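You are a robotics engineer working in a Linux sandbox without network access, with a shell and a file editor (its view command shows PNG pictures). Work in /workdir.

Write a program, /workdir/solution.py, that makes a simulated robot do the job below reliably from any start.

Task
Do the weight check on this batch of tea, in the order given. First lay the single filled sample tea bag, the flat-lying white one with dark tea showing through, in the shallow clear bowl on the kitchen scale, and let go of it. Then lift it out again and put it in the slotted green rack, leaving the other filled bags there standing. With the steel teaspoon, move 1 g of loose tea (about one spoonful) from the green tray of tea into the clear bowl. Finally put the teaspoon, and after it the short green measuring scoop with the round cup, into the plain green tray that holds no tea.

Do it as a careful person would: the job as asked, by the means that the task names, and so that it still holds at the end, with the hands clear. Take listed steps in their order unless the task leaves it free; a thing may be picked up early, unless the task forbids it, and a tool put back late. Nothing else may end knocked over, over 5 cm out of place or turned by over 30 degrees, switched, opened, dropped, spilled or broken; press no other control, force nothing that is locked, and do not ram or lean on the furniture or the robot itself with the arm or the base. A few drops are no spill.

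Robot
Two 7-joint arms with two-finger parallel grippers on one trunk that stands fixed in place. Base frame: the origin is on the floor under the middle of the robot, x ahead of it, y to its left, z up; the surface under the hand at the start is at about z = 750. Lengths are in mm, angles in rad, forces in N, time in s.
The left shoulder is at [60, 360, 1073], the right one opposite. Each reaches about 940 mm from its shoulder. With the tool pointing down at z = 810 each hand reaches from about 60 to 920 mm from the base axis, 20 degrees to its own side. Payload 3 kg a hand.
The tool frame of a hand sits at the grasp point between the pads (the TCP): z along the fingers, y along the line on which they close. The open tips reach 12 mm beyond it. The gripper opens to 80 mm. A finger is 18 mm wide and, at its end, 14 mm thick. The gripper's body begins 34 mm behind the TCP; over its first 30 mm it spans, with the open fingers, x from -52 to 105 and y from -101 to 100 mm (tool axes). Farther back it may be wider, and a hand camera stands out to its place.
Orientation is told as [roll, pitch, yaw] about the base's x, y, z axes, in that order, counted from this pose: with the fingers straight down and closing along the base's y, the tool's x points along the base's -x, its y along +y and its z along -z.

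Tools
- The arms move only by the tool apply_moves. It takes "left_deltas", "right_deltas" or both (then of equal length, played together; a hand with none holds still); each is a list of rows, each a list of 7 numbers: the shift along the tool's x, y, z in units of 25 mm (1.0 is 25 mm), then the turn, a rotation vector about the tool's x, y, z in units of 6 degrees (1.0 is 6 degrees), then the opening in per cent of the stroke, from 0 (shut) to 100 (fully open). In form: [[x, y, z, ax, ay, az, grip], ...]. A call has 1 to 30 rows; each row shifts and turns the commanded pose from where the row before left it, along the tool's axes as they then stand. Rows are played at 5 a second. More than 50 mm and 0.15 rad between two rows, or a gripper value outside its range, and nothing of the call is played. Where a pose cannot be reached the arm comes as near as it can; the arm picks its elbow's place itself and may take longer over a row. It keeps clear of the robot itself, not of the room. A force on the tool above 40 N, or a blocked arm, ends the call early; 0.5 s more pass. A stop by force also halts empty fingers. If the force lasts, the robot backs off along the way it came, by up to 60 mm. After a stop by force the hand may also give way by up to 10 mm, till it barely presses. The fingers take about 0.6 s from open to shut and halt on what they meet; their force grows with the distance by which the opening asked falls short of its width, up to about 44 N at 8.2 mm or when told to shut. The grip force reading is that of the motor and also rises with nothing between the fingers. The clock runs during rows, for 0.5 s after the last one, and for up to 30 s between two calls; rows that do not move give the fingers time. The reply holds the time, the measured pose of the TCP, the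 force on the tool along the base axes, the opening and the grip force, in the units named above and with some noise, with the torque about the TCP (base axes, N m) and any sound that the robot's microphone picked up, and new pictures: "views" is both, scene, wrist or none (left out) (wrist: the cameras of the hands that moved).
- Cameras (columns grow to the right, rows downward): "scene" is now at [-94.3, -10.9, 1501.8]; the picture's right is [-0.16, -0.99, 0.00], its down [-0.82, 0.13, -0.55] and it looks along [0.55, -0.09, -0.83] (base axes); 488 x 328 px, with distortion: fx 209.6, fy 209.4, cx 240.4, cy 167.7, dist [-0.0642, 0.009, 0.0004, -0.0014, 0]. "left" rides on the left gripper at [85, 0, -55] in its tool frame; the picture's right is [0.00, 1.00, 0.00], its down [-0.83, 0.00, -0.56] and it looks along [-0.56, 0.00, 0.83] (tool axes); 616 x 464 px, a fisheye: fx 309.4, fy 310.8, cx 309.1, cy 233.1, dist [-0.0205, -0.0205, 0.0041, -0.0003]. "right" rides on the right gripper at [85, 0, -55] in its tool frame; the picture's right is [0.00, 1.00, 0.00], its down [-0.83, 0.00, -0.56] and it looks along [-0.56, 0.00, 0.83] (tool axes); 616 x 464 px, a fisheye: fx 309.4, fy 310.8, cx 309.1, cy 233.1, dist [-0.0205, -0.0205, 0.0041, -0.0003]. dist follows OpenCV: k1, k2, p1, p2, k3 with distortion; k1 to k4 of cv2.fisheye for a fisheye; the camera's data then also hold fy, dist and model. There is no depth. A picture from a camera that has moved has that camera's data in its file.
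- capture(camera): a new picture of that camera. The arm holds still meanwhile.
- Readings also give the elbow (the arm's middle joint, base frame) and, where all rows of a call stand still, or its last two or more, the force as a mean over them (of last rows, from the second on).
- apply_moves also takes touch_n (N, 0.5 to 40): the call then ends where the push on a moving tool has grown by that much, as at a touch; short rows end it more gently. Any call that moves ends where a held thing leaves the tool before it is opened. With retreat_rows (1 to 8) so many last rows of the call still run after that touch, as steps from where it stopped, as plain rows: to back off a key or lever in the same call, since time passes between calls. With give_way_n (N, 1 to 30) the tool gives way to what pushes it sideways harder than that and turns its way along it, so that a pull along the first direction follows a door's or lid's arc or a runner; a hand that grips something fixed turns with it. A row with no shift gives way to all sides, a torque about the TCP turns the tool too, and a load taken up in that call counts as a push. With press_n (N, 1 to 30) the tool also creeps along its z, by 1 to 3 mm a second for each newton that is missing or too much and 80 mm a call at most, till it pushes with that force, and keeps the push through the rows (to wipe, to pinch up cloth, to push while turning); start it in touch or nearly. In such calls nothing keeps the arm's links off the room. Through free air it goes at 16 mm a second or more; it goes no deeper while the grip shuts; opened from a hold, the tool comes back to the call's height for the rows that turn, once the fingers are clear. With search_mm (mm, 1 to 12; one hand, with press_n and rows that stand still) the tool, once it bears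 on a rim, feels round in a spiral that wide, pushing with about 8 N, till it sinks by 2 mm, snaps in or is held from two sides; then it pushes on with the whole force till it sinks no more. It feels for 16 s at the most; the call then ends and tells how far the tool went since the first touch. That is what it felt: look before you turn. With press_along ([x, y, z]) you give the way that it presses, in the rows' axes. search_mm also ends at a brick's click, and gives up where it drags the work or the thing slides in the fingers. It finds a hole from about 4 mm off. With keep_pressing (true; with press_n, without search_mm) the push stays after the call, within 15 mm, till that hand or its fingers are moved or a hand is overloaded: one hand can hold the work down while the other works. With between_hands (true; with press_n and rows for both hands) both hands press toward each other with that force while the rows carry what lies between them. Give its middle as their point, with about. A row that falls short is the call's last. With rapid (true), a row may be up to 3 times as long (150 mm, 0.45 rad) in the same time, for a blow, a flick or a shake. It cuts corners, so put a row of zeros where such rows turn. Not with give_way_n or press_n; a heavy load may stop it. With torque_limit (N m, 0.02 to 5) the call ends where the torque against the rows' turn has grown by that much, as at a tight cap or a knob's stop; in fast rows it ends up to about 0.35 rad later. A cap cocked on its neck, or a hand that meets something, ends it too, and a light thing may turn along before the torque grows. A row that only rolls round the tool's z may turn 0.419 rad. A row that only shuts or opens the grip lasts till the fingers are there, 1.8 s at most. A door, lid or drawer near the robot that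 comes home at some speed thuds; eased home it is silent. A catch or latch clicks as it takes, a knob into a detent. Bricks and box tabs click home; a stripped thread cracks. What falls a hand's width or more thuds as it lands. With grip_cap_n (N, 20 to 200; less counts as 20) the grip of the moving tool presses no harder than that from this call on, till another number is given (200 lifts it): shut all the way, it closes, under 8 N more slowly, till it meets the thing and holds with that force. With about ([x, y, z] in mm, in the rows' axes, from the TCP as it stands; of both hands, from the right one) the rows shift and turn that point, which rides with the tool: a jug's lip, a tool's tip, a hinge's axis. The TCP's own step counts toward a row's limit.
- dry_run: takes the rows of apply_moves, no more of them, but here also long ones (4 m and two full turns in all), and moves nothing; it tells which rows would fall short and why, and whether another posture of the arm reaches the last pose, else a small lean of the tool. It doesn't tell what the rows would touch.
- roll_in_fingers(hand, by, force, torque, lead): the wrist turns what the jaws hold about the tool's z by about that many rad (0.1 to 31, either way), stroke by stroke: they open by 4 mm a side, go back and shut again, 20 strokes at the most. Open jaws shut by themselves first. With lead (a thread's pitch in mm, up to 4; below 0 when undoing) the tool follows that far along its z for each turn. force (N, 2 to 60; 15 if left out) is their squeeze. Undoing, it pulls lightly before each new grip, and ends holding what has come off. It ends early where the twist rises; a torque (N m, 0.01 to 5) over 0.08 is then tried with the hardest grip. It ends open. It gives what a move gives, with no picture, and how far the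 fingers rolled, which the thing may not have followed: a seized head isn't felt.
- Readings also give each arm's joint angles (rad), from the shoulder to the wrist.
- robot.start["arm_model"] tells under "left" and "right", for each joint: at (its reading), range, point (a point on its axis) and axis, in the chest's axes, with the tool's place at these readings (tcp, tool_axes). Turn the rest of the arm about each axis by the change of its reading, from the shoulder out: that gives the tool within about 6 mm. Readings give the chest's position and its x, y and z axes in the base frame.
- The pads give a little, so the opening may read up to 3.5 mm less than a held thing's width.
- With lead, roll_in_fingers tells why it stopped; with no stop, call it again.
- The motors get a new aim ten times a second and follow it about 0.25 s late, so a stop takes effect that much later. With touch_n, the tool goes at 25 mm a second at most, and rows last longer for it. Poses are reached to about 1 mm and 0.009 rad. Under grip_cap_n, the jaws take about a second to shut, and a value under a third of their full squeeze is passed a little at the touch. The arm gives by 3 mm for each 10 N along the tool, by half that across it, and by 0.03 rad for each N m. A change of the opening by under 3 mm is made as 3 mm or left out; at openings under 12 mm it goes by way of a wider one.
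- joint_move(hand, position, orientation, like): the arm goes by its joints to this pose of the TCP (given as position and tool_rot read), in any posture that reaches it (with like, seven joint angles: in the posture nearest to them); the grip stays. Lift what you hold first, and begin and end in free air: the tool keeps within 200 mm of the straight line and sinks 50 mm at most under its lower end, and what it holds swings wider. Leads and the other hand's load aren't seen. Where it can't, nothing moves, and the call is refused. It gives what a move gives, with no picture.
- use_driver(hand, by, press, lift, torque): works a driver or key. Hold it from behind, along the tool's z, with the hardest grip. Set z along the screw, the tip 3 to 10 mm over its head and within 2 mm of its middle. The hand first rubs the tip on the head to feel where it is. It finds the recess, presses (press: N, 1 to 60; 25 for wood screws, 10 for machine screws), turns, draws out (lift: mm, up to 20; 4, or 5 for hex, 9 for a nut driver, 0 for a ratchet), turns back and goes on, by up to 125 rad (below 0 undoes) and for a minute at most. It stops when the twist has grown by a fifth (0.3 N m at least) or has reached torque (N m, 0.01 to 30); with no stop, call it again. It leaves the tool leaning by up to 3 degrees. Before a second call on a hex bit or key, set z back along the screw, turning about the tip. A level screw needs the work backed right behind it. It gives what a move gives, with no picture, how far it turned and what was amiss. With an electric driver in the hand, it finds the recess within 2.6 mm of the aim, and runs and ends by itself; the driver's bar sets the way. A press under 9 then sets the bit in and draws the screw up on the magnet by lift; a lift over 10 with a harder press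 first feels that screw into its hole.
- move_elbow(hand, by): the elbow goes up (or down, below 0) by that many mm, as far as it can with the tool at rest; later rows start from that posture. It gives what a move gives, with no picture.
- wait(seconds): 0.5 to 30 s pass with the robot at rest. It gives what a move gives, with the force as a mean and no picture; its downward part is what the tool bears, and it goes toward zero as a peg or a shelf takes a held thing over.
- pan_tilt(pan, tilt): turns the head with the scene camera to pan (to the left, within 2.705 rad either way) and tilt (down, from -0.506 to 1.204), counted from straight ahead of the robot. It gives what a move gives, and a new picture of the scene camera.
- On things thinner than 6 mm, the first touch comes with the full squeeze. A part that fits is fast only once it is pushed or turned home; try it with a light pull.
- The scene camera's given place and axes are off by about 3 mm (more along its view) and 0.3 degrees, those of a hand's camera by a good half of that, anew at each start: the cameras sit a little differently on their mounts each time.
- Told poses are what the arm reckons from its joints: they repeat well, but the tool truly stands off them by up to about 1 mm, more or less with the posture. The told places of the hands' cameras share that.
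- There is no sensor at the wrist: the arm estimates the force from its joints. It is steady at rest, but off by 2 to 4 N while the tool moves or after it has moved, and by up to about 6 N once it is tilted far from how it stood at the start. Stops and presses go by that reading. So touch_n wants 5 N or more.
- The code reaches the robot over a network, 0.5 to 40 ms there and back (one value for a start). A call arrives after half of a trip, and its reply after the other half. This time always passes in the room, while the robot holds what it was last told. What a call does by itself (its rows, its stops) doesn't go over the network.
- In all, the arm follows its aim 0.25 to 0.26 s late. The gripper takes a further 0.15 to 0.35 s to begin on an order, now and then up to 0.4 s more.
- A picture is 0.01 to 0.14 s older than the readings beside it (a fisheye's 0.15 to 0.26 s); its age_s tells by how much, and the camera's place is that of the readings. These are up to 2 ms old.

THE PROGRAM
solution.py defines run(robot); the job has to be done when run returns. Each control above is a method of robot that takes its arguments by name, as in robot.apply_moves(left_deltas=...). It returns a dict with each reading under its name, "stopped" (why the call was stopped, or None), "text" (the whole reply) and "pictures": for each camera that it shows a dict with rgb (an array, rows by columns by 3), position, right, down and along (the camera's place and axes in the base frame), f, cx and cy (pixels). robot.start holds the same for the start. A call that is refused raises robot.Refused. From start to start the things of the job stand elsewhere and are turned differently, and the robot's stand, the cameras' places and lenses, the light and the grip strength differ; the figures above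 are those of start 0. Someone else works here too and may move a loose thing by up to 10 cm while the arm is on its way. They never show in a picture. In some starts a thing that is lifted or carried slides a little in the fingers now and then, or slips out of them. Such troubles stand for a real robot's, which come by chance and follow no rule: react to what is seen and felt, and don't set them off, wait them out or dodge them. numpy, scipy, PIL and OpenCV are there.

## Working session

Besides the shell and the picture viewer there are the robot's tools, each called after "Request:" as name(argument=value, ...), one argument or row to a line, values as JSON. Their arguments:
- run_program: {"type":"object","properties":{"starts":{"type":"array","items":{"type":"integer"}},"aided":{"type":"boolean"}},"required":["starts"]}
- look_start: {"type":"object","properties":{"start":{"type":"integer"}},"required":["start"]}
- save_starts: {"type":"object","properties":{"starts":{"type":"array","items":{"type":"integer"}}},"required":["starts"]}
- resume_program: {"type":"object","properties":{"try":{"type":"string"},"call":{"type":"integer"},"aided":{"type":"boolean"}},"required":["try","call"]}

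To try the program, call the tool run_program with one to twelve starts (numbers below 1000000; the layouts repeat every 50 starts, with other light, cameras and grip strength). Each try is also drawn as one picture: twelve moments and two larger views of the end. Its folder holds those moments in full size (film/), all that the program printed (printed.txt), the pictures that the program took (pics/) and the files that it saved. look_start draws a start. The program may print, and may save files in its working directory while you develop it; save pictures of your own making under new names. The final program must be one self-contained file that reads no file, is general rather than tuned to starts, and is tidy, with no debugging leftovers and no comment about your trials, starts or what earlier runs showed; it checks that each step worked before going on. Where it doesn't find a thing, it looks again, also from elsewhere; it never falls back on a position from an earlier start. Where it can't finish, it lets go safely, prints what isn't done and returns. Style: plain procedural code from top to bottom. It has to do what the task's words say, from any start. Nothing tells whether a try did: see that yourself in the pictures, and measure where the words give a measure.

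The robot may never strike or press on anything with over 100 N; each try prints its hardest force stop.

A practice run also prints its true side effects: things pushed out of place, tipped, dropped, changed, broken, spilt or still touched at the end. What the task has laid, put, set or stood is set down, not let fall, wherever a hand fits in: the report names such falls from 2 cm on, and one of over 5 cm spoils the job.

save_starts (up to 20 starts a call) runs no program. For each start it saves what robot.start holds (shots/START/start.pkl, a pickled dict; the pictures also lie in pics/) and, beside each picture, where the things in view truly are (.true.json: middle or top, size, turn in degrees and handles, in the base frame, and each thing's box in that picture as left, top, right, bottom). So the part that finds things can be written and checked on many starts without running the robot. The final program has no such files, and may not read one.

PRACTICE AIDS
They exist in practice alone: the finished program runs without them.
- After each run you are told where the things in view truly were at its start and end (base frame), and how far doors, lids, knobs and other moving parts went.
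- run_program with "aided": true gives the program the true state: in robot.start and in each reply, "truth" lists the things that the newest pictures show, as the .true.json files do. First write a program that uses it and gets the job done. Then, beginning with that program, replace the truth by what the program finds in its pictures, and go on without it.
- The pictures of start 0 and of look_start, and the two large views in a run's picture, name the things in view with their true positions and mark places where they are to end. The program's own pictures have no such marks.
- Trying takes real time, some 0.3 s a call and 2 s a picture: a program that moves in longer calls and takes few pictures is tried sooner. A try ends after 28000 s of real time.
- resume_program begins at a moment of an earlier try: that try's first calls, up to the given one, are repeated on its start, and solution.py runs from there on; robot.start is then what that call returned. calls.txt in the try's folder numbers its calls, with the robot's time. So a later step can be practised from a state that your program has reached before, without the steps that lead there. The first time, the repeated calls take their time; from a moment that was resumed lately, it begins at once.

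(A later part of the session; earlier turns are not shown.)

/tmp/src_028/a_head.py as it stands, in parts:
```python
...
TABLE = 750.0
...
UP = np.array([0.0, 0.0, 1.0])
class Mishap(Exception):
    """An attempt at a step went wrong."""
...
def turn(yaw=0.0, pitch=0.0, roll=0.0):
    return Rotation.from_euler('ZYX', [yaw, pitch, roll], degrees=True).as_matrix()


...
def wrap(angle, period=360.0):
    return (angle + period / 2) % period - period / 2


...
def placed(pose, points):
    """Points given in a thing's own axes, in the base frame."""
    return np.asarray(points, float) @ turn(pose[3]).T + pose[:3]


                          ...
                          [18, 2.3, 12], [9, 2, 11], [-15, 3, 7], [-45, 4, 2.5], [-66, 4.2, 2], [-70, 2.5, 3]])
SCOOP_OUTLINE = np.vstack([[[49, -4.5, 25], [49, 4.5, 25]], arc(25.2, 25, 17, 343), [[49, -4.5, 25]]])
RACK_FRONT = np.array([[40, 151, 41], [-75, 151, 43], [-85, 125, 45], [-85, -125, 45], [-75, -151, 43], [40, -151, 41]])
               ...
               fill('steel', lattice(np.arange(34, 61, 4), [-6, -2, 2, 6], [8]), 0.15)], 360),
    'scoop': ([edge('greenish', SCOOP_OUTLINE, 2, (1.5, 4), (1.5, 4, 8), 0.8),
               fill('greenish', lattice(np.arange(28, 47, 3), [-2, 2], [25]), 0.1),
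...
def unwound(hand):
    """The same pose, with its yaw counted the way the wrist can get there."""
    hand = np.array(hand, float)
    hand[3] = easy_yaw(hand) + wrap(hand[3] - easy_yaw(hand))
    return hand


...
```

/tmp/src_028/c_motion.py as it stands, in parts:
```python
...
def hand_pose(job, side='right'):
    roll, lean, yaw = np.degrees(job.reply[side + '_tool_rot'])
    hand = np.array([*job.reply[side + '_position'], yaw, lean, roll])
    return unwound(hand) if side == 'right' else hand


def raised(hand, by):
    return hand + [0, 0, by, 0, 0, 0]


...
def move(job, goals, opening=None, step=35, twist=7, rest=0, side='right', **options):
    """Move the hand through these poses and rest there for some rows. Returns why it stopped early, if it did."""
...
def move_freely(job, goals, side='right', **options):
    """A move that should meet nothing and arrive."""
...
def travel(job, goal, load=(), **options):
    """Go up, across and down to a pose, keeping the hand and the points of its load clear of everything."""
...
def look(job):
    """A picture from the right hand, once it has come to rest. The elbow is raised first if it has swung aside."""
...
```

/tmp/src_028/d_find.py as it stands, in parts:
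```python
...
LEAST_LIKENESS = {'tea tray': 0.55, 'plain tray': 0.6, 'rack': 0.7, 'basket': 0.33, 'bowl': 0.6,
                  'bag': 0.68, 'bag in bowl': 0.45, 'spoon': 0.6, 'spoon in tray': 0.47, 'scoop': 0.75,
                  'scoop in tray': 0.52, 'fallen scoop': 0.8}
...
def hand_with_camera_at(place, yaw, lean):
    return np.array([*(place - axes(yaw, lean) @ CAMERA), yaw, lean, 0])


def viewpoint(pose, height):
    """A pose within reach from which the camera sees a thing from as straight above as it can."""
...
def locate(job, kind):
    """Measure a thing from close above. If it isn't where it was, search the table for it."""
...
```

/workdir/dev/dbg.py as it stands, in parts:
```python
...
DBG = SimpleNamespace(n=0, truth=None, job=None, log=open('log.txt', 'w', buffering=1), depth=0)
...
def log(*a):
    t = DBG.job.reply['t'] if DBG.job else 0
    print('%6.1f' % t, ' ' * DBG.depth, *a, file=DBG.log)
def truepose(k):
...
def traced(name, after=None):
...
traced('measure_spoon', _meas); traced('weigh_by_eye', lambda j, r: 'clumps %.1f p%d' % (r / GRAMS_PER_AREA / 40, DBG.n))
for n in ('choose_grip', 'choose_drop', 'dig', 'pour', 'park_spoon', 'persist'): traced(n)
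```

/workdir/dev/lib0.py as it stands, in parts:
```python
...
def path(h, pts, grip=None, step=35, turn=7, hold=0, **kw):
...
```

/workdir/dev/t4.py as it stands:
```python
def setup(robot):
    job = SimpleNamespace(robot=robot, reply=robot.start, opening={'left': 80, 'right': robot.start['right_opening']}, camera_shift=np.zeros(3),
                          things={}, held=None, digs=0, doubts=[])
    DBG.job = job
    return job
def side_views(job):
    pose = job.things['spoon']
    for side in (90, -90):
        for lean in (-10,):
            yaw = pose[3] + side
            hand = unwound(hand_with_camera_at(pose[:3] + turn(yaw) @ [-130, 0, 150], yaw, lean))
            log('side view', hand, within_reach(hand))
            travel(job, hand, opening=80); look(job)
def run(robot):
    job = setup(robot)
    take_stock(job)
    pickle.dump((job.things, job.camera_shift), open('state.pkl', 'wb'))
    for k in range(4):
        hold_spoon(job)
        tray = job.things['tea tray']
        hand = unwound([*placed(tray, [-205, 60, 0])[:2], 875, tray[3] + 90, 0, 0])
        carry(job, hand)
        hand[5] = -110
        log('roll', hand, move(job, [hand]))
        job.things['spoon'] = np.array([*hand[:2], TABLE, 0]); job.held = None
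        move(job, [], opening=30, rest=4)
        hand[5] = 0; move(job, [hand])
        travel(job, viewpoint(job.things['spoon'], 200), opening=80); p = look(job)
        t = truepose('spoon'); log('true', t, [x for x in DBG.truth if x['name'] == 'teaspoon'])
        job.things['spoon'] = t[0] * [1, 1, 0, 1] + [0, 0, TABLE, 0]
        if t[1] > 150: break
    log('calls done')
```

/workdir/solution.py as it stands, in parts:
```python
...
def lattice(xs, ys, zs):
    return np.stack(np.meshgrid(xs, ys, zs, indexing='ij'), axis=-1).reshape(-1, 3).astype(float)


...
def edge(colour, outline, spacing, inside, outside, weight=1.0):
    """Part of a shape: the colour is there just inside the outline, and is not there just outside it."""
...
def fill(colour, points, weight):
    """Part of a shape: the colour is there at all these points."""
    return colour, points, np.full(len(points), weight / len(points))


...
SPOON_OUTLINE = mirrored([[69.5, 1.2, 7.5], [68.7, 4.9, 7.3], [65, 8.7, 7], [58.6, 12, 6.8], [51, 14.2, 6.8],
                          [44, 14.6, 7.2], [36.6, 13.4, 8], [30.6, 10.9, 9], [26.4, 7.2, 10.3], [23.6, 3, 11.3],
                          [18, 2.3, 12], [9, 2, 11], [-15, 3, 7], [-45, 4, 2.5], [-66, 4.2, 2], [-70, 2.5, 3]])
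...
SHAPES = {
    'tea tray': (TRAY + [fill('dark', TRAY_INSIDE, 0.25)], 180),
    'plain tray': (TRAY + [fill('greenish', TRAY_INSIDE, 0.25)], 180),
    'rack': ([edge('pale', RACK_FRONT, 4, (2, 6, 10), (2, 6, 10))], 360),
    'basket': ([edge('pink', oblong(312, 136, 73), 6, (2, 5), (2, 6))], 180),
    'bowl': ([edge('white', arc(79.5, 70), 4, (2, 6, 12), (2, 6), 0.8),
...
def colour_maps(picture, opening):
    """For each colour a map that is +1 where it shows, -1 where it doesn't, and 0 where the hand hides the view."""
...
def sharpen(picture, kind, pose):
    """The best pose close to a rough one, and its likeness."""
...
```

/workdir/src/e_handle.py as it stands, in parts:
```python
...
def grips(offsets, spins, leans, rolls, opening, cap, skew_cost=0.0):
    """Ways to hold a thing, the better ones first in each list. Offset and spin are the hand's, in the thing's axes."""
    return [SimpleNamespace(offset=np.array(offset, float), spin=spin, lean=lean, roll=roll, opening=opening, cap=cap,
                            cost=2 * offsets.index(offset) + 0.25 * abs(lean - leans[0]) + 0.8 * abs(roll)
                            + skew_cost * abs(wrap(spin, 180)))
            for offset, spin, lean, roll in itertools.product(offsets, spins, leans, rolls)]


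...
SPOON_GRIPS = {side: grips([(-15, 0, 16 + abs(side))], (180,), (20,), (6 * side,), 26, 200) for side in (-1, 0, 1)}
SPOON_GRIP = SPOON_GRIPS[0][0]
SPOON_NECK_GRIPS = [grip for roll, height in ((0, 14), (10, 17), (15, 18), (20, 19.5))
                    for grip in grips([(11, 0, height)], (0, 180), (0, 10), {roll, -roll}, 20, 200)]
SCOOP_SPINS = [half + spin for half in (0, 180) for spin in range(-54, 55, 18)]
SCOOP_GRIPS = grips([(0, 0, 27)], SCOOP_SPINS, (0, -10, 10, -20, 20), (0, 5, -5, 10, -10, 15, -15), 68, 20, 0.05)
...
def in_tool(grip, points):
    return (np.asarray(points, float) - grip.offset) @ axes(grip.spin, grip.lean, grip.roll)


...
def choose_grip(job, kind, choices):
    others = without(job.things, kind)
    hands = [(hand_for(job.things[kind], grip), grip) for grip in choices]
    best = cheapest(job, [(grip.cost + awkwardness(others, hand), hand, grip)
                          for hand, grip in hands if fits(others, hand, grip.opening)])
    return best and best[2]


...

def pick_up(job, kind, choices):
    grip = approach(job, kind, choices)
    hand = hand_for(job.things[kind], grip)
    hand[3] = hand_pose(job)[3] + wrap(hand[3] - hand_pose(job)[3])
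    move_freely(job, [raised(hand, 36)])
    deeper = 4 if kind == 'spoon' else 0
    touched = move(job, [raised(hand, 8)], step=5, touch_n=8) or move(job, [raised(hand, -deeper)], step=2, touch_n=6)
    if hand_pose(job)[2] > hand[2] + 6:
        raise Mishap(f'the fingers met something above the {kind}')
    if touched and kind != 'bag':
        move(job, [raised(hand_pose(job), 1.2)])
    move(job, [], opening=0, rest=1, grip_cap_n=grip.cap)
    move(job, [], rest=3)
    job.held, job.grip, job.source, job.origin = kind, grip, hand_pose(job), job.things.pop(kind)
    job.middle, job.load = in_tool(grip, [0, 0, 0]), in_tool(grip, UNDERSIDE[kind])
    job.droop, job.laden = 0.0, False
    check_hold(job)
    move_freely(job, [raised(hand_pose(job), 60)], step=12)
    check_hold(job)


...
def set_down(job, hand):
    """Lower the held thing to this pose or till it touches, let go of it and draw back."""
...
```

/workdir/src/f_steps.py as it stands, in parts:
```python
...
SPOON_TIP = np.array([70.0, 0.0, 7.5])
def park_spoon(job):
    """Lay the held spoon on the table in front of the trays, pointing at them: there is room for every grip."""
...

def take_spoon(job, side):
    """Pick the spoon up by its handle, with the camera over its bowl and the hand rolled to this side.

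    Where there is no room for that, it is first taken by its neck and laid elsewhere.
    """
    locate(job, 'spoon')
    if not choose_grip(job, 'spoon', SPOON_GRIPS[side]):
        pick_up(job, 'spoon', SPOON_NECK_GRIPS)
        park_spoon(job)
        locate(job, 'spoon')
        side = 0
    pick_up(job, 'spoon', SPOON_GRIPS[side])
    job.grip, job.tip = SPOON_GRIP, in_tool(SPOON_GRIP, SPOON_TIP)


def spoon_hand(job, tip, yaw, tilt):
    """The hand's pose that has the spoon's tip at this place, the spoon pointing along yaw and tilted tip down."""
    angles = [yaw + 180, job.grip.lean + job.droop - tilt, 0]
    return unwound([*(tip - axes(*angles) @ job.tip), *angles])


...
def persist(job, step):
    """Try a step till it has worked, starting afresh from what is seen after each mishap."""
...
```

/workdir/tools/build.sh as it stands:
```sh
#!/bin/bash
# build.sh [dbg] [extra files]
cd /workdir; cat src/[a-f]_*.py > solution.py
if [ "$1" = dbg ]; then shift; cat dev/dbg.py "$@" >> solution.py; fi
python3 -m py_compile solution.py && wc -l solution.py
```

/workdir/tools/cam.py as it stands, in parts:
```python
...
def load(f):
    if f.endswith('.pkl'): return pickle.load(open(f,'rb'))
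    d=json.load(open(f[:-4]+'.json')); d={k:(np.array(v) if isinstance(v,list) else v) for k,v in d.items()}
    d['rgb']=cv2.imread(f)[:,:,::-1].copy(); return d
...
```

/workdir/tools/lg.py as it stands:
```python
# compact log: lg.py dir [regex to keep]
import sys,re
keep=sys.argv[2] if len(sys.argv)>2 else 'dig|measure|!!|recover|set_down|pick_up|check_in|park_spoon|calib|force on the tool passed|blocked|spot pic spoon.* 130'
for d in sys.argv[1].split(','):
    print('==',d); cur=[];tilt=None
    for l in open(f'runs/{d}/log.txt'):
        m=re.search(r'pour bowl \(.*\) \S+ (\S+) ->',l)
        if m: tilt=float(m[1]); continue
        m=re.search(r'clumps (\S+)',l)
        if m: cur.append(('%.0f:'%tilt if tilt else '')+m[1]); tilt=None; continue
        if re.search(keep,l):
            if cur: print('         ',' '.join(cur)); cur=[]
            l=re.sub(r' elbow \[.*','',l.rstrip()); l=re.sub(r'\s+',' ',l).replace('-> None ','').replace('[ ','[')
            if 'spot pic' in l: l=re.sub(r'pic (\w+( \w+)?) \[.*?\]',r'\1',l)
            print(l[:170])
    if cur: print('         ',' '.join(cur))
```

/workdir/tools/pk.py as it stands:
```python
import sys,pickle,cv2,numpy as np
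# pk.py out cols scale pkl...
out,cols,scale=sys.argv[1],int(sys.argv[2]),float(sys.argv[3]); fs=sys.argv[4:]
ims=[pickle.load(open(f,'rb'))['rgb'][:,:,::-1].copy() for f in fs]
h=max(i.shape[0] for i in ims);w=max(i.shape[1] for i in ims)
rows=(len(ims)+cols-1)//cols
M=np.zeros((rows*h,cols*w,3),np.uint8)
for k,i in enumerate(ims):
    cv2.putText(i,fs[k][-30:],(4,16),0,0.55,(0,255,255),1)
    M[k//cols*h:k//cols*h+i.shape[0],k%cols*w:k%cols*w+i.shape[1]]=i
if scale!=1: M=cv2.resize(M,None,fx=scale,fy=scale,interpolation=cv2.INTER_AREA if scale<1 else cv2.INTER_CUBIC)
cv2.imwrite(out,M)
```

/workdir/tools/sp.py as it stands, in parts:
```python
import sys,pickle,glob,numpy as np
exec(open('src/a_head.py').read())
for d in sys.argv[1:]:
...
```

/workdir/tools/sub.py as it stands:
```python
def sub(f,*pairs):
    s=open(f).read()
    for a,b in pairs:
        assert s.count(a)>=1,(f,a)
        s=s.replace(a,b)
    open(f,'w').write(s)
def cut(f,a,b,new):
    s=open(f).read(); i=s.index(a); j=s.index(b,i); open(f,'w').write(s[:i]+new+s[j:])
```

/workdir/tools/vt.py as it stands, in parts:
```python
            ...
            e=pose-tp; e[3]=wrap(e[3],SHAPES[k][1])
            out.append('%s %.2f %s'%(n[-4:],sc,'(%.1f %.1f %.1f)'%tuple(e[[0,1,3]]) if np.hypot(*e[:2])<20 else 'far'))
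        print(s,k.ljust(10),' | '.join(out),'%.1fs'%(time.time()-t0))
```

```bash
cd /workdir && python3 tools/lg.py 031_start4 '!!|true|roll|move .*stopped' | cut -c1-250; grep true runs/031_start4/log.txt | tail -1 | cut -c1-400; tail -2 runs/031_start4/calls.txt
```

```text
== 031_start4
 60.9 choose_grip spoon .. -> grip([-15. 0. 16.] spin 180 lean 20 roll 0)
 60.9 choose_grip spoon .. -> grip([-15. 0. 16.] spin 180 lean 20 roll 0)
 68.1 approach spoon .. -> grip([-15. 0. 16.] spin 180 lean 20 roll 0) hand [491.3 -115.7 821.1 182.7 19.7 0. ] open 25.7 f 0
 73.0 move [array([490.7, -116.2, 762. , 182.8, 20. , 0. ])] -> stopped in row 6 (right hand): the force on the tool changed by as muc hand [490.6 -115.5 764.7 183. 19.8 
 79.6 measure_spoon -> [-0.4 -0.3 -0.5] p10 truetilt 0 mytilt -0.4 open 6.2
 87.4 move [array([547. , -125.4, 875. , 91.8, 0. , -110. ])] -> stopped in row 16 (right hand): the force on the tool passed its limit hand [547.1 -125.1 875.8 92.2 0.2 
 87.4 roll [547. -125.4 875. 91.8 0. -110. ] stopped in row 16 (right hand): the force on the tool passed its limit at 40 N (the readings are from after the stop); the co
 96.8 true (array([572., -206., 757., 98.]), 11) [{'name': 'teaspoon', 'centre': [572.0, -206.0, 757.0], 'size': [140.0, 29.0, 14.0], 'yaw': 98.0, 'tilt': 11, 'foot_top_z
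 98.8 choose_grip spoon .. -> grip([11. 0. 19.5] spin 0 lean 0 roll -20)
 104.3 approach spoon .. -> grip([11. 0. 19.5] spin 0 lean 0 roll -20) hand [570.4 -196. 824.4 99.1 0.4 -19.8] open 19.5 f 0
 109.3 move [array([570.4, -195.7, 765.5, 99.3, 0. , -20. ])] -> stopped in row 7 (right hand): the force on the tool changed by as muc hand [570.7 -196.5 769.9 99.1 0. -
 124.6 choose_grip spoon .. -> grip([-15. 0. 16.] spin 180 lean 20 roll 0)
 131.7 approach spoon .. -> grip([-15. 0. 16.] spin 180 lean 20 roll 0) hand [505.4 -151.6 821.1 184.8 20. -0.2] open 26.0 f 0
 142.2 measure_spoon -> [0.1 -0.6 5.3] p16 truetilt 5 mytilt -0.7 open 6.2
 150.3 move [array([547. , -125.4, 875. , 91.8, 0. , -110. ])] -> stopped in row 16 (right hand): the force on the tool passed its limit hand [545.4 -124.9 871.5 92.3 -0.
 150.3 roll [547. -125.4 875. 91.8 0. -110. ] stopped in row 16 (right hand): the force on the tool passed its limit at 40 N (the readings are from after the stop); the c
 150.9 move [] -> stopped in row 1 (right hand): the force on the tool passed its limit hand [546.8 -126.2 874.6 92.3 -0.5 -102.3] F [-1.8, 1.0, 2.0] open 30.1
 158.7 true (array([569., -160., 757., 97.]), 5) [{'name': 'teaspoon', 'centre': [569.0, -160.0, 757.0], 'size': [140.0, 29.0, 14.0], 'yaw': 97.0, 'tilt': 5, 'foot_top_z'
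 160.4 choose_grip spoon .. -> grip([11. 0. 19.5] spin 0 lean 0 roll -20)
 166.4 approach spoon .. -> grip([11. 0. 19.5] spin 0 lean 0 roll -20) hand [569.3 -149.2 824.6 96.7 0.2 -20.2] open 20.1 f 0
 171.2 move [array([568.8, -148.7, 765.5, 96.5, 0. , -20. ])] -> stopped in row 7 (right hand): the force on the tool changed by as muc hand [568.5 -148.3 770.1 96.3 0. -
 186.4 choose_grip spoon .. -> grip([-15. 0. 16.] spin 180 lean 20 roll 0)
 193.6 approach spoon .. -> grip([-15. 0. 16.] spin 180 lean 20 roll 0) hand [506.5 -148.2 820.7 187.9 20. -0.1] open 26.0 f 0
 198.5 move [array([506. , -148.8, 762. , 188.6, 20. , 0. ])] -> stopped in row 7 (right hand): the force on the tool changed by as muc hand [506.3 -148.7 764.6 188.9 20.
 215.7 choose_grip spoon .. -> grip([-15. 0. 16.] spin 180 lean 20 roll 0)
 215.7 choose_grip spoon .. -> grip([-15. 0. 16.] spin 180 lean 20 roll 0)
 223.4 approach spoon .. -> grip([-15. 0. 16.] spin 180 lean 20 roll 0) hand [504.5 -146. 821.1 206.5 20.1 0.2] open 25.7 f 0
 228.3 move [array([503.5, -147.1, 762. , 206.3, 20. , 0. ])] -> stopped in row 6 (right hand): the force on the tool changed by as muc hand [503.2 -146.6 764.7 206.4 20.
 235.1 measure_spoon -> [-0. 0.2 -15.9] p24 truetilt 13 mytilt 0.1 open 5.6
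 247.7 choose_grip spoon .. -> grip([-15. 0. 17.] spin 180 lean 20 roll 6)
 247.7 choose_grip spoon .. -> grip([-15. 0. 17.] spin 180 lean 20 roll 6)
 254.7 approach spoon .. -> grip([-15. 0. 17.] spin 180 lean 20 roll 6) hand [505. -143.3 822.4 179.8 19.9 5.8] open 26.0 f 0
 259.6 move [array([504.6, -143.1, 763. , 179.7, 20. , 6. ])] -> stopped in row 6 (right hand): the force on the tool changed by as muc hand [505.1 -143.5 767.2 179.6 19.
 266.4 measure_spoon -> [0. 2.2 0.2] p27 truetilt 2 mytilt 1.8 open 5.6
 274.4 move [array([547. , -125.4, 875. , 91.8, 0. , -110. ])] -> stopped in row 16 (right hand): the force on the tool passed its limit hand [547.7 -124.9 876.3 91.6 -0.
 274.4 roll [547. -125.4 875. 91.8 0. -110. ] stopped in row 16 (right hand): the force on the tool passed its limit at 40 N (the readings are from after the stop); the c
 275.2 move [] -> stopped in row 1 (right hand): the force on the tool passed its limit hand [547.9 -125.1 875.9 91.5 -0.1 -103. ] F [-1.2, -0.1, 1.6] open 29.4
 282.9 true (array([560., -81., 758., -97.]), 176) [{'name': 'teaspoon', 'centre': [560.0, -81.0, 758.0], 'size': [140.0, 29.0, 14.0], 'yaw': -97.0, 'tilt': 176, 'foot_to
 282.9  true (array([560., -81., 758., -97.]), 176) [{'name': 'teaspoon', 'centre': [560.0, -81.0, 758.0], 'size': [140.0, 29.0, 14.0], 'yaw': -97.0, 'tilt': 176, 'foot_top_z': [747.0, 769.0], 'handles': [[562.0, -62.0, 759.0]]}]
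170 282.9 s apply_moves
171 282.9 s capture
```

```bash
cd /workdir && cp runs/031_start4/state.pkl dev/state4.pkl && python3 - <<'EOF'
s=open('dev/t4.py').read()
head=s[:s.index('def run(robot)')]
open('dev/t0.py','w').write(head)
open('dev/t5.py','w').write('''
def truth_of_spoon(job):
    travel(job, viewpoint(job.things['spoon'], 200), opening=80); look(job)
    t = truepose('spoon'); log('true', t)
    job.things['spoon'] = t[0] * [1, 1, 0, 1] + [0, 0, TABLE, 0]
def run(robot):
    job = setup(robot)
    job.things, job.camera_shift = pickle.load(open('/workdir/dev/state4.pkl', 'rb'))
    job.things['spoon'] = np.array([560, -81, 750, -97.])
    locate(job, 'spoon'); side_views(job)
    pick_up(job, 'spoon', SPOON_NECK_GRIPS); park_spoon(job); truth_of_spoon(job)
    side_views(job)
    G = grips([(-35, 0, 20)], (180,), (0,), (22, -22), 20, 200)
    pick_up(job, 'spoon', G); look(job); log('held', truepose('spoon'), job.reply['right_opening'])
    set_down(job, job.source * [1, 1, 1, 1, 1, -1] + [0, 0, 6, 0, 0, 0]); truth_of_spoon(job)
    side_views(job)
''')
EOF
tools/build.sh dbg dev/t0.py dev/t5.py
```

```text
1131 solution.py
```

Request:
resume_program(
  try="031_start4",
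  call=171,
  aided=true,
)

```text
start 4: the program crashed; ended at 352 s after 57 calls; force stops 5, the hardest at 40 N; side effects: teaspoon was dropped, not set down; teaspoon was let fall 12 cm into its place; picture: runs/032_start4/film.png
truly, at the start (base frame, mm): sample tea bag middle [540.0, 17.0, 757.0], turned -90.0 degrees; weighing bowl middle [679.0, -364.0, 801.0], turned -90.0 degrees; slotted rack middle [751.0, 215.0, 781.0], turned -90.0 degrees; teaspoon middle [505.0, -115.0, 757.0], turned 3.0 degrees; tea tray middle [752.0, -180.0, 780.0], turned -88.0 degrees; bright green tray middle [741.0, -14.0, 780.0], turned -87.0 degrees; measuring scoop middle [479.0, -360.0, 763.0], turned 37.0 degrees; filled tea bag middle [653.0, 123.0, 825.0], turned -89.0 degrees; filled tea bag middle [673.0, 124.0, 825.0], turned -90.0 degrees; filled tea bag middle [660.0, 200.0, 825.0], turned -89.0 degrees; filled tea bag middle [690.0, 123.0, 824.0], turned -89.0 degrees; filled tea bag middle [677.0, 199.0, 826.0], turned -91.0 degrees; filled tea bag middle [707.0, 122.0, 826.0], turned -90.0 degrees; filled tea bag middle [697.0, 199.0, 824.0], turned -89.0 degrees; filled tea bag middle [728.0, 123.0, 825.0], turned -91.0 degrees; filled tea bag middle [715.0, 197.0, 825.0], turned -89.0 degrees
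truly, at the end (base frame, mm): sample tea bag middle [540.0, 18.0, 757.0], turned -90.0 degrees; weighing bowl middle [679.0, -364.0, 801.0], turned -90.0 degrees; slotted rack middle [751.0, 215.0, 781.0], turned -90.0 degrees; teaspoon middle [560.0, -82.0, 758.0], turned -96.0 degrees; tea tray middle [752.0, -180.0, 780.0], turned -89.0 degrees; bright green tray middle [741.0, -14.0, 780.0], turned -87.0 degrees; measuring scoop middle [479.0, -360.0, 763.0], turned 37.0 degrees; power button middle [595.0, -331.0, 772.0], slid to -0.0 (shut 0.0, open 2.0); green spoon middle [750.0, 25.0, 762.0], turned 0.0 degrees; filled tea bag middle [653.0, 123.0, 825.0], turned -89.0 degrees; tare button middle [589.0, -351.0, 772.0], slid to -0.0 (shut 0.0, open 2.0); filled tea bag middle [673.0, 124.0, 825.0], turned -90.0 degrees; filled tea bag middle [690.0, 123.0, 824.0], turned -89.0 degrees; filled tea bag middle [707.0, 122.0, 826.0], turned -90.0 degrees; kitchen scale middle [656.0, -358.0, 766.0], turned -105.0 degrees; filled tea bag middle [728.0, 123.0, 825.0], turned -91.0 degrees
truly, parts that move: tare button slides from 0 (shut) to 2 (open) mm: -0 at the start, -0 to -0 on the way, -0 at the end; power button slides from 0 (shut) to 2 (open) mm: -0 at the start, -0 to -0 on the way, -0 at the end
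Traceback (most recent call last):
  File "solution.py", line 1126, in run
    pick_up(job, 'spoon', SPOON_NECK_GRIPS); park_spoon(job); truth_of_spoon(job)
    ~~~~~~~^^^^^^^^^^^^^^^^^^^^^^^^^^^^^^^^
  File "solution.py", line 1076, in w
    try: r = fn(job, *a, **k)
             ~~^^^^^^^^^^^^^^
  File "solution.py", line 642, in pick_up
    check_hold(job)
    ~~~~~~~~~~^^^^^
  File "solution.py", line 597, in check_hold
    raise Mishap(f'the {job.held} is not in the fingers')
<run_path>.Mishap: the spoon is not in the fingers
```

```bash
cd /workdir && python3 tools/lg.py 032_start4 '!!|true|held|side|pick_up|set_down|spot|move .*stopped' | cut -c1-150; python3 tools/pk.py view/a.png 3 0.7 runs/032_start4/p*side*.pkl
```

```text
== 032_start4
 284.7 spot spoon 130 -> ([559.4 -86.1 750. -99.7] -0.00) p1 err [-0.6 -5.1 -2.7] tilt 176
 306.1 spot spoon 130 -> ([559.1 -86.3 750. -100. ] -0.00) p7 err [-0.9 -5.3 -3. ] tilt 176
 326.8 spot spoon 130 -> ([559.4 -85.9 750. -99.4] 0.02) p13 err [-0.6 -4.9 -2.4] tilt 176
 326.8 side view [523.1 -79.9 860.6 -9.4 -10. 0. ] True
 329.3 side view [595.6 -91.9 860.6 170.6 -10. 0. ] True
 344.1 spot spoon 120 -> ([557.1 -92.8 750. -100.4] -0.09) p16 err [-2.9 -11.8 -3.4] tilt 176
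 349.1 move [array([556.3, -100.2, 765.5, 80.1, 0. , -20. ])] -> stopped in row 7 (right hand): the force on the tool changed by as muc hand [556.1 -1
 351.9 pick_up spoon .. !! Mishap('the spoon is not in the fingers')
```

```bash
cd /workdir && python3 tools/pk.py view/a.png 2 1 runs/032_start4/p001*.pkl runs/032_start4/p*side*.pkl runs/032_start4/p016*.pkl
```

```text
(no output)
```

View /workdir/view/a.png

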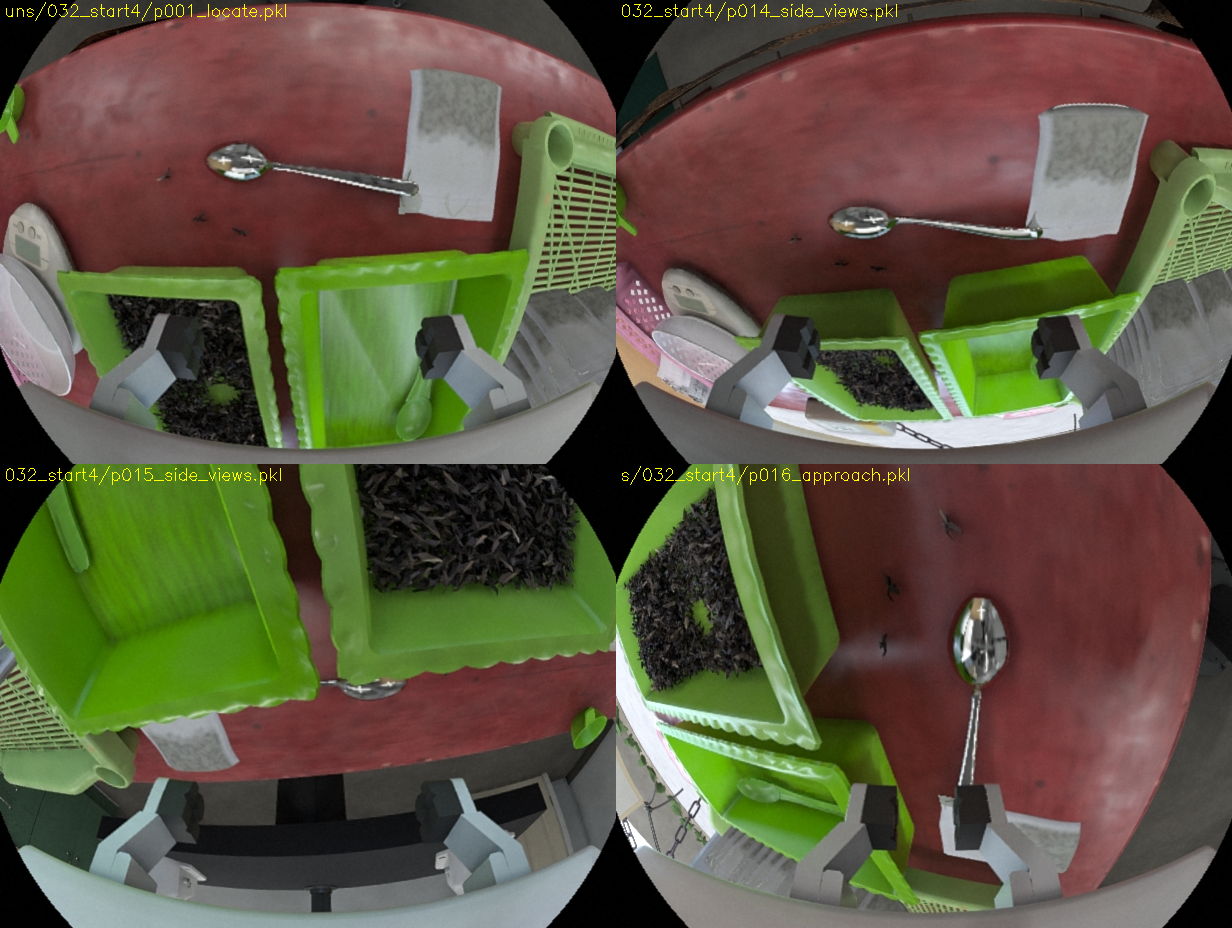

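```bash
cd /workdir && tools/build.sh >/dev/null && cat > /tmp/u.py <<'EOF'
import sys,pickle,glob,numpy as np
sys.path.insert(0,'/workdir')
import solution as S
from solution import *
def flip(p,a=15.2,b=-0.097):
    p=np.array(p,float); p[:,2]=a+b*p[:,0]-p[:,2]; return p
S.SHAPES['up']=([edge('steel', flip(SPOON_OUTLINE), 2, (1.2, 2.2), (1.5, 4, 7), 0.85), fill('steel', lattice(np.arange(34, 61, 4), [-6, -2, 2, 6], [8]), 0.15)], 360)
def load(f):
    d=pickle.load(open(f,'rb')); d['maps']=colour_maps(d,d['last']['right_opening']); return d
for f in sys.argv[1:]:
    d=load(f); t=[x for x in d['truth'] if x['name']=='teaspoon']
    if not t: continue
    t=t[0]; pose=np.array([*t['centre'][:2],750,t['yaw']])
    out=[]
    for k in('spoon','up'):
        p,s=sharpen(d,k,pose); p,s=sharpen(d,k,p); out.append('%s %.2f %s'%(k,s,(p-pose)[[0,1,3]].round(1)))
    print(f[-36:],t['tilt'],out)
EOF
python3 /tmp/u.py runs/032_start4/p001*.pkl runs/032_start4/p014*.pkl runs/032_start4/p016*.pkl runs/027_start68/p076*.pkl runs/031_start4/p0{08,09,11,12,13,14,15,17,18,19,20,21,22,23,25,26}*.pkl
```

```text
runs/032_start4/p001_locate.pkl 176 ['spoon 0.59 [-0.6 -0.2 -4.5]', 'up 0.58 [ 0.8 -0.8  1.1]']
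runs/032_start4/p014_side_views.pkl 176 ['spoon 0.34 [-11.    0.7   8.3]', 'up 0.77 [-1.2 -0.1  0.9]']
runs/032_start4/p016_approach.pkl 176 ['spoon 0.42 [-0.9 -0.3  0.1]', 'up 0.43 [-0.8 -2.8  1.9]']
runs/027_start68/p076_locate.pkl 176 ['spoon 0.53 [-0.1 -2.5 -3.2]', 'up 0.50 [-0.6 -0.9  1.7]']
runs/031_start4/p008_locate.pkl 0 ['spoon 0.79 [ 1.  -0.7 -0.2]', 'up 0.80 [ 3.8 -0.3 -0.1]']
runs/031_start4/p009_approach.pkl 0 ['spoon 0.69 [ 0.5 -0.3 -0.1]', 'up 0.66 [ 0.3 -0.3 -0.3]']
runs/031_start4/p011_run.pkl 11 ['spoon 0.86 [ 0.2 -0.7  0.9]', 'up 0.75 [-0.3 -1.1 -1.2]']
runs/031_start4/p012_locate.pkl 11 ['spoon 0.85 [ 0.5 -0.5  1. ]', 'up 0.84 [-0.   1.6 -0.7]']
runs/031_start4/p013_approach.pkl 11 ['spoon 0.64 [-0.1 -0.6  1.5]', 'up 0.65 [-0.1 -1.3 -0.4]']
runs/031_start4/p014_locate.pkl 5 ['spoon 0.80 [ 0.4 -0.4 -1.2]', 'up 0.80 [ 3.3  0.  -1.4]']
runs/031_start4/p015_approach.pkl 5 ['spoon 0.75 [ 0.2 -0.4 -0.8]', 'up 0.69 [ 0.2 -0.5 -0.7]']
runs/031_start4/p017_run.pkl 5 ['spoon 0.86 [ 0.8  0.6 -0.4]', 'up 0.73 [ 0.5  0.5 -2.9]']
runs/031_start4/p018_locate.pkl 5 ['spoon 0.81 [ 0.9 -0.1 -0.5]', 'up 0.75 [ 0.4  1.8 -1.8]']
runs/031_start4/p019_approach.pkl 5 ['spoon 0.68 [ 1.1  0.8 -0.6]', 'up 0.61 [ 0.1  3.  -2.5]']
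runs/031_start4/p020_locate.pkl 36 ['spoon 0.71 [ 1.3 -1.8 -5.1]', 'up 0.70 [ 4.3 -1.4 -5.4]']
runs/031_start4/p021_approach.pkl 33 ['spoon 0.70 [ 1.4 -1.4 -3.7]', 'up 0.65 [-0.1 -1.5 -2.8]']
runs/031_start4/p022_locate.pkl 13 ['spoon 0.84 [1.9 0.1 1.3]', 'up 0.88 [3.7 1.1 0.9]']
runs/031_start4/p023_approach.pkl 13 ['spoon 0.82 [ 0.  -1.   1.3]', 'up 0.76 [ 0.6 -0.5  1.2]']
runs/031_start4/p025_locate.pkl 13 ['spoon 0.75 [ 0.2 -0.1  0.7]', 'up 0.76 [ 2.9 -0.2  0.7]']
runs/031_start4/p026_approach.pkl 13 ['spoon 0.75 [-0.8 -0.3  0.7]', 'up 0.71 [-0.5 -0.2  0.1]']
```

```bash
cd /workdir && python3 - <<'EOF'
import sys; sys.path.insert(0,'tools')
from sub import *
sub('src/a_head.py',
('''SCOOP_OUTLINE = np''','''UPTURNED_OUTLINE = SPOON_OUTLINE @ [[1, 0, -0.097], [0, 1, 0], [0, 0, -1]] + 15.2 * UP
SCOOP_OUTLINE = np'''),
('''    'scoop': ([edge''','''    'upturned spoon': ([edge('steel', UPTURNED_OUTLINE, 2, (1.2, 2.2), (1.5, 4, 7), 0.85),
                        fill('steel', lattice(np.arange(34, 61, 4), [-6, -2, 2, 6], [6]), 0.15)], 360),
    'scoop': ([edge'''))
sub('src/e_handle.py',
('''SCOOP_SPINS = [''','''SPOON_TURNING_GRIPS = grips([(-35, 0, 20), (-50, 0, 22)], (180, 0), (0, 10), (22, -22), 26, 200)
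SPOON_DRAGS = grips([(47, 0, 17), (-55, 0, 16)], range(0, 360, 30), (0, 10, -10, 20, -20, 30), (0,), 0, 200)
SCOOP_SPINS = ['''),
('''def pick_up(job, kind, choices):
    grip = approach''','''def reach_for(job, kind, choices):
    """Lower the fingers to a thing. Returns the grip."""
    grip = approach'''),
('''    if touched and kind != 'bag':
        move(job, [raised(hand_pose(job), 1.2)])
''','''    if touched and kind != 'bag' and grip.opening:
        move(job, [raised(hand_pose(job), 1.2)])
    return grip


def pick_up(job, kind, choices):
    grip = reach_for(job, kind, choices)
'''))
cut('src/f_steps.py','def take_spoon','def spoon_hand','''def lies_upturned(job):
    """Seen from the side, the bend of its handle shows which way up the spoon lies."""
    pose = job.things['spoon']
    yaw = wrap(pose[3] + 90, 180)
    travel(job, hand_with_camera_at(pose[:3] + turn(yaw) @ [-130, 0, 150], yaw, -10), opening=80)
    picture = look(job)
    return sharpen(picture, 'upturned spoon', pose)[1] > sharpen(picture, 'spoon', pose)[1] + 0.15


def turn_spoon_over(job):
    """Gripped askew, the flat handle tips onto its side in the fingers. Rolling the hand back does the rest."""
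    pick_up(job, 'spoon', SPOON_TURNING_GRIPS)
    job.source = raised(job.source, 6) * [1, 1, 1, 1, 1, -1]
    park_spoon(job)


def drag_spoon(job):
    """Draw the spoon away from the containers with the shut fingers."""
    reach_for(job, 'spoon', SPOON_DRAGS)
    hand = hand_pose(job) - [45, 0, 0, 0, 0, 0]
    move_freely(job, [hand, raised(hand, 45)], step=8)


def take_spoon(job, side):
    """Pick the spoon up by its handle, with the camera over its bowl and the hand rolled to this side.

    If it lies upside down, or there is no room for that grip, it is first laid the way the grip needs it.
    """
    for _ in range(5):
        locate(job, 'spoon')
        upturned = lies_upturned(job)
        if not upturned and choose_grip(job, 'spoon', SPOON_GRIPS[side]):
            pick_up(job, 'spoon', SPOON_GRIPS[side])
            job.grip, job.tip = SPOON_GRIP, in_tool(SPOON_GRIP, SPOON_TIP)
            return
        if not choose_grip(job, 'spoon', SPOON_TURNING_GRIPS if upturned else SPOON_NECK_GRIPS):
            drag_spoon(job)
        elif upturned:
            turn_spoon_over(job)
        else:
            pick_up(job, 'spoon', SPOON_NECK_GRIPS)
            park_spoon(job)
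        side = 0
    raise Mishap('the spoon cannot be laid ready for the grip')


''')
sub('src/d_find.py',("'spoon': 0.6,","'spoon': 0.5,"))
sub('dev/dbg.py',("for n in ('choose_grip',","""def _up(job, r):
    p = pickle.load(open('p%03d_lies_upturned.pkl' % DBG.n, 'rb')); p['maps'] = colour_maps(p, 80)
    t = truepose('spoon')
    return '%.2f %.2f tilt %s' % (*(sharpen(p, k, job.things['spoon'])[1] for k in ('spoon', 'upturned spoon')), t and t[1])
traced('lies_upturned', _up)
for n in ('drag_spoon', 'turn_spoon_over', 'choose_grip',"""))
open('dev/t5.py','w').write('''
def run(robot):
    job = setup(robot)
    job.things, job.camera_shift = pickle.load(open('/workdir/dev/state4.pkl', 'rb'))
    job.things['spoon'] = np.array([560, -81, 750, -97.])
    persist(job, hold_spoon)
    # lay it along the tray and push it against the wall
    tray = job.things['tea tray']
    park_spoon(job); locate(job, 'spoon'); pick_up(job, 'spoon', [g for g in SPOON_NECK_GRIPS if g.roll == -20 and g.spin == 0 and g.lean == 0])
    set_down(job, unwound([*placed(tray, [-185, 40, 20]), tray[3] + 90, 0, -20]))
    for at in ((47, 0, 17), (-55, 0, 16)):
        locate(job, 'spoon')
        reach_for(job, 'spoon', grips([at], (90,), (30,), (0,), 0, 200))
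        hand = hand_pose(job) + [26, 0, 0, 0, 0, 0]
        log('push', move(job, [hand, raised(hand, 45)], step=8))
    locate(job, 'spoon')
    persist(job, hold_spoon)
''')
EOF
tools/build.sh dbg dev/t0.py dev/t5.py
```

```text
1179 solution.py
```

Request:
resume_program(
  try="031_start4",
  call=171,
  aided=true,
)

```text
start 4: the program crashed; ended at 578 s after 251 calls; force stops 0; side effects: teaspoon is still touched; teaspoon was dropped, not set down; teaspoon was let fall 12 cm into its place; picture: runs/033_start4/film.png
truly, at the start (base frame, mm): sample tea bag middle [540.0, 17.0, 757.0], turned -90.0 degrees; weighing bowl middle [679.0, -364.0, 801.0], turned -90.0 degrees; slotted rack middle [751.0, 215.0, 781.0], turned -90.0 degrees; teaspoon middle [505.0, -115.0, 757.0], turned 3.0 degrees; tea tray middle [752.0, -180.0, 780.0], turned -88.0 degrees; bright green tray middle [741.0, -14.0, 780.0], turned -87.0 degrees; measuring scoop middle [479.0, -360.0, 763.0], turned 37.0 degrees; filled tea bag middle [653.0, 123.0, 825.0], turned -89.0 degrees; filled tea bag middle [673.0, 124.0, 825.0], turned -90.0 degrees; filled tea bag middle [660.0, 200.0, 825.0], turned -89.0 degrees; filled tea bag middle [690.0, 123.0, 824.0], turned -89.0 degrees; filled tea bag middle [677.0, 199.0, 826.0], turned -91.0 degrees; filled tea bag middle [707.0, 122.0, 826.0], turned -90.0 degrees; filled tea bag middle [697.0, 199.0, 824.0], turned -89.0 degrees; filled tea bag middle [728.0, 123.0, 825.0], turned -91.0 degrees; filled tea bag middle [715.0, 197.0, 825.0], turned -89.0 degrees
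truly, at the end (base frame, mm): sample tea bag middle [540.0, 18.0, 757.0], turned -90.0 degrees; weighing bowl middle [679.0, -364.0, 801.0], turned -90.0 degrees; slotted rack middle [751.0, 215.0, 781.0], turned -90.0 degrees; teaspoon middle [567.0, -77.0, 758.0], turned -98.0 degrees; tea tray middle [752.0, -180.0, 780.0], turned -89.0 degrees; bright green tray middle [741.0, -14.0, 780.0], turned -87.0 degrees; measuring scoop middle [479.0, -360.0, 763.0], turned 37.0 degrees; power button middle [595.0, -331.0, 772.0], slid to -0.0 (shut 0.0, open 2.0); tare button middle [589.0, -351.0, 772.0], slid to -0.0 (shut 0.0, open 2.0); green spoon middle [750.0, 25.0, 762.0], turned 0.0 degrees; kitchen scale middle [656.0, -358.0, 766.0], turned -105.0 degrees; filled tea bag middle [653.0, 123.0, 825.0], turned -89.0 degrees; filled tea bag middle [673.0, 124.0, 825.0], turned -90.0 degrees; filled tea bag middle [690.0, 123.0, 824.0], turned -89.0 degrees; filled tea bag middle [707.0, 122.0, 826.0], turned -90.0 degrees; filled tea bag middle [728.0, 123.0, 825.0], turned -91.0 degrees
truly, parts that move: power button slides from 0 (shut) to 2 (open) mm: -0 at the start, -0 to -0 on the way, -0 at the end; tare button slides from 0 (shut) to 2 (open) mm: -0 at the start, -0 to -0 on the way, -0 at the end
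hold_spoon: the fingers met something above the spoon
hold_spoon: the fingers met something above the spoon
hold_spoon: the fingers met something above the spoon
hold_spoon: the fingers met something above the spoon
hold_spoon: the fingers met something above the spoon
hold_spoon: the fingers met something above the spoon
hold_spoon: the fingers met something above the spoon
hold_spoon: the fingers met something above the spoon
hold_spoon: the fingers met something above the spoon
hold_spoon: the fingers met something above the spoon
hold_spoon: the fingers met something above the spoon
hold_spoon: the fingers met something above the spoon
Traceback (most recent call last):
  File "solution.py", line 1171, in run
    park_spoon(job); locate(job, 'spoon'); pick_up(job, 'spoon', [g for g in SPOON_NECK_GRIPS if g.roll == -20 and g.spin == 0 and g.lean == 0])
    ~~~~~~~~~~^^^^^
  File "solution.py", line 1118, in w
    try: r = fn(job, *a, **k)
             ~~^^^^^^^^^^^^^^
  File "solution.py", line 771, in park_spoon
    tray, height = job.things['tea tray'], job.source[2] - job.origin[2] + TABLE + 1
                                           ^^^^^^^^^^
AttributeError: 'types.SimpleNamespace' object has no attribute 'source'
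```

```bash
cd /workdir && python3 tools/lg.py 033_start4 '!!|upturned|push|drag|pick_up|set_down|spot.* 130|measure' | cut -c1-130
```

```text
== 033_start4
 284.6 spot spoon 130 -> ([566. -49.8 750. 79.9] 0.09) p1 err [6. 31.2 176.9] tilt 176
 287.2 lies_upturned -> False 0.58 0.31 tilt 176
 302.5 spot spoon 130 -> ([559.5 -79.9 750. -101. ] 0.13) p4 err [-0.5 1.1 -4. ] tilt 176
 308.6 spot spoon 130 -> ([559.7 -82.9 750. -99.8] 0.14) p6 err [-0.3 -1.9 -2.8] tilt 176
 310.7 spot spoon 130 -> ([559.3 -81.1 750. -101.3] 0.13) p7 err [-0.7 -0.1 -4.3] tilt 176
 318.0 drag_spoon !! Mishap('the fingers met something above the spoon')
 322.6 spot spoon 130 -> ([559.4 -80.7 750. -101.6] 0.12) p9 err [-0.6 0.3 -4.6] tilt 176
 325.2 lies_upturned -> True 0.47 0.82 tilt 176
 330.9 spot spoon 130 -> ([559.2 -80.5 750. -101. ] 0.14) p12 err [-0.8 0.5 -4. ] tilt 176
 333.0 spot spoon 130 -> ([559.4 -85.5 750. -99.6] 0.10) p13 err [-0.6 -4.5 -2.6] tilt 176
 341.3 drag_spoon !! Mishap('the fingers met something above the spoon')
 345.9 spot spoon 130 -> ([566.4 -48.9 750. 80.1] 0.08) p15 err [6.4 32.1 177.1] tilt 176
 348.4 lies_upturned -> False 0.59 0.31 tilt 176
 363.9 spot spoon 130 -> ([559.4 -84.2 750. -100.4] 0.12) p18 err [-0.6 -3.2 -3.4] tilt 176
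 372.3 drag_spoon !! Mishap('the fingers met something above the spoon')
 377.1 spot spoon 130 -> ([560.3 -86.2 750. -99.7] 0.09) p20 err [-0.7 -5.2 -2.7] tilt 176
 379.6 lies_upturned -> True 0.44 0.76 tilt 176
 385.6 drag_spoon !! Mishap('the fingers met something above the spoon')
 391.2 spot spoon 130 -> ([560.6 -85.8 750. -99.4] 0.07) p23 err [-0.4 -4.8 -2.4] tilt 176
 393.8 lies_upturned -> True 0.44 0.82 tilt 176
 400.8 drag_spoon !! Mishap('the fingers met something above the spoon')
 405.4 spot spoon 130 -> ([561.6 -85. 750. -99.6] 0.10) p26 err [-0.4 -5. -2.6] tilt 176
 407.9 lies_upturned -> True 0.43 0.74 tilt 176
 414.8 drag_spoon !! Mishap('the fingers met something above the spoon')
 419.7 spot spoon 130 -> ([561.9 -85. 750. -100.2] 0.05) p29 err [-0.1 -5. -3.2] tilt 176
 422.2 lies_upturned -> True 0.42 0.74 tilt 176
 428.1 spot spoon 130 -> ([561.9 -84.5 750. -99.6] 0.13) p32 err [-0.1 -4.5 -2.6] tilt 176
 436.7 drag_spoon !! Mishap('the fingers met something above the spoon')
 441.6 spot spoon 130 -> ([563.2 -84.7 750. -99.9] 0.09) p34 err [-0.8 -5.7 -2.9] tilt 176
 444.2 lies_upturned -> True 0.41 0.72 tilt 176
 450.6 drag_spoon !! Mishap('the fingers met something above the spoon')
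 455.6 spot spoon 130 -> ([565.4 -78.6 750. -102.1] 0.07) p37 err [0.4 0.4 -4.1] tilt 176
 458.2 lies_upturned -> True 0.46 0.77 tilt 176
 473.6 spot spoon 130 -> ([565.1 -78.4 750. -102.1] 0.07) p40 err [0.1 0.6 -4.1] tilt 176
 481.9 drag_spoon !! Mishap('the fingers met something above the spoon')
 486.5 spot spoon 130 -> ([565.9 -77.6 750. -102.5] 0.07) p42 err [-0.1 0.4 -4.5] tilt 176
 489.0 lies_upturned -> True 0.46 0.78 tilt 176
 495.6 spot spoon 130 -> ([565.5 -78. 750. -102. ] 0.10) p45 err [-0.5 0. -4. ] tilt 176
 507.7 drag_spoon !! Mishap('the fingers met something above the spoon')
 516.5 spot spoon 130 -> ([565. -83. 750. -100.8] 0.10) p47 err [-1. -5. -2.8] tilt 176
 519.0 lies_upturned -> True 0.42 0.72 tilt 176
 534.8 spot spoon 130 -> ([566.1 -77.2 750. -102.5] 0.06) p50 err [0.1 0.8 -4.5] tilt 176
 541.9 drag_spoon !! Mishap('the fingers met something above the spoon')
 546.4 spot spoon 130 -> ([565.6 -82. 750. -101.1] 0.07) p52 err [-0.4 -5. -3.1] tilt 176
 549.1 lies_upturned -> True 0.41 0.72 tilt 176
 564.4 spot spoon 130 -> ([565.6 -77.5 750. -101.8] 0.14) p55 err [-0.4 -0.5 -3.8] tilt 176
 566.4 spot spoon 130 -> ([566.2 -76.6 750. -102.3] 0.08) p56 err [0.2 0.4 -4.3] tilt 176
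 578.4 drag_spoon !! Mishap('the fingers met something above the spoon')
 578.4 park_spoon !! AttributeError("'types.SimpleNamespace' object has no attribute 'source'")
```

```bash
cd /workdir && grep -m3 'move .*stopped' runs/033_start4/log.txt | sed 's/stopped in.*hand \[/ [/' | cut -c1-170; python3 - <<'EOF'
import sys; sys.path.insert(0,'tools')
from sub import *
sub('src/e_handle.py',
("grips([(-35, 0, 20), (-50, 0, 22)], (180, 0), (0, 10), (22, -22), 26, 200)","grips([(-35, 0, 22), (-50, 0, 22)], (180, 0), (0, 10), (22, -22), 22, 200)"),
("grips([(47, 0, 17), (-55, 0, 16)]","grips([(47, 0, 21), (-55, 0, 21)]"),
("deeper = 4 if","deeper = 8 if"))
EOF
tools/build.sh dbg dev/t0.py dev/t5.py
```

```text
 318.0    move [array([ 550.1, -127.2,  763. ,   18.7,  -20. ,    0. ])] ->  [ 550.8 -126.6  775.1   18.4  -19.8    0. ] F [-2.1, -0.6, 0.4] open 0.0
 341.3    move [array([ 551.4, -128.9,  763. ,  -13.2,  -20. ,    0. ])] ->  [ 551.3 -128.3  775.6  -13.3  -20.     0. ] F [-0.5, -0.7, 1.0] open 0.0
 372.3    move [array([ 551. , -128.2,  763. ,  -13.8,  -20. ,    0. ])] ->  [ 550.4 -128.3  774.9  -14.3  -20.3    0.4] F [-1.9, -1.1, 0.5] open 0.0
1179 solution.py
```

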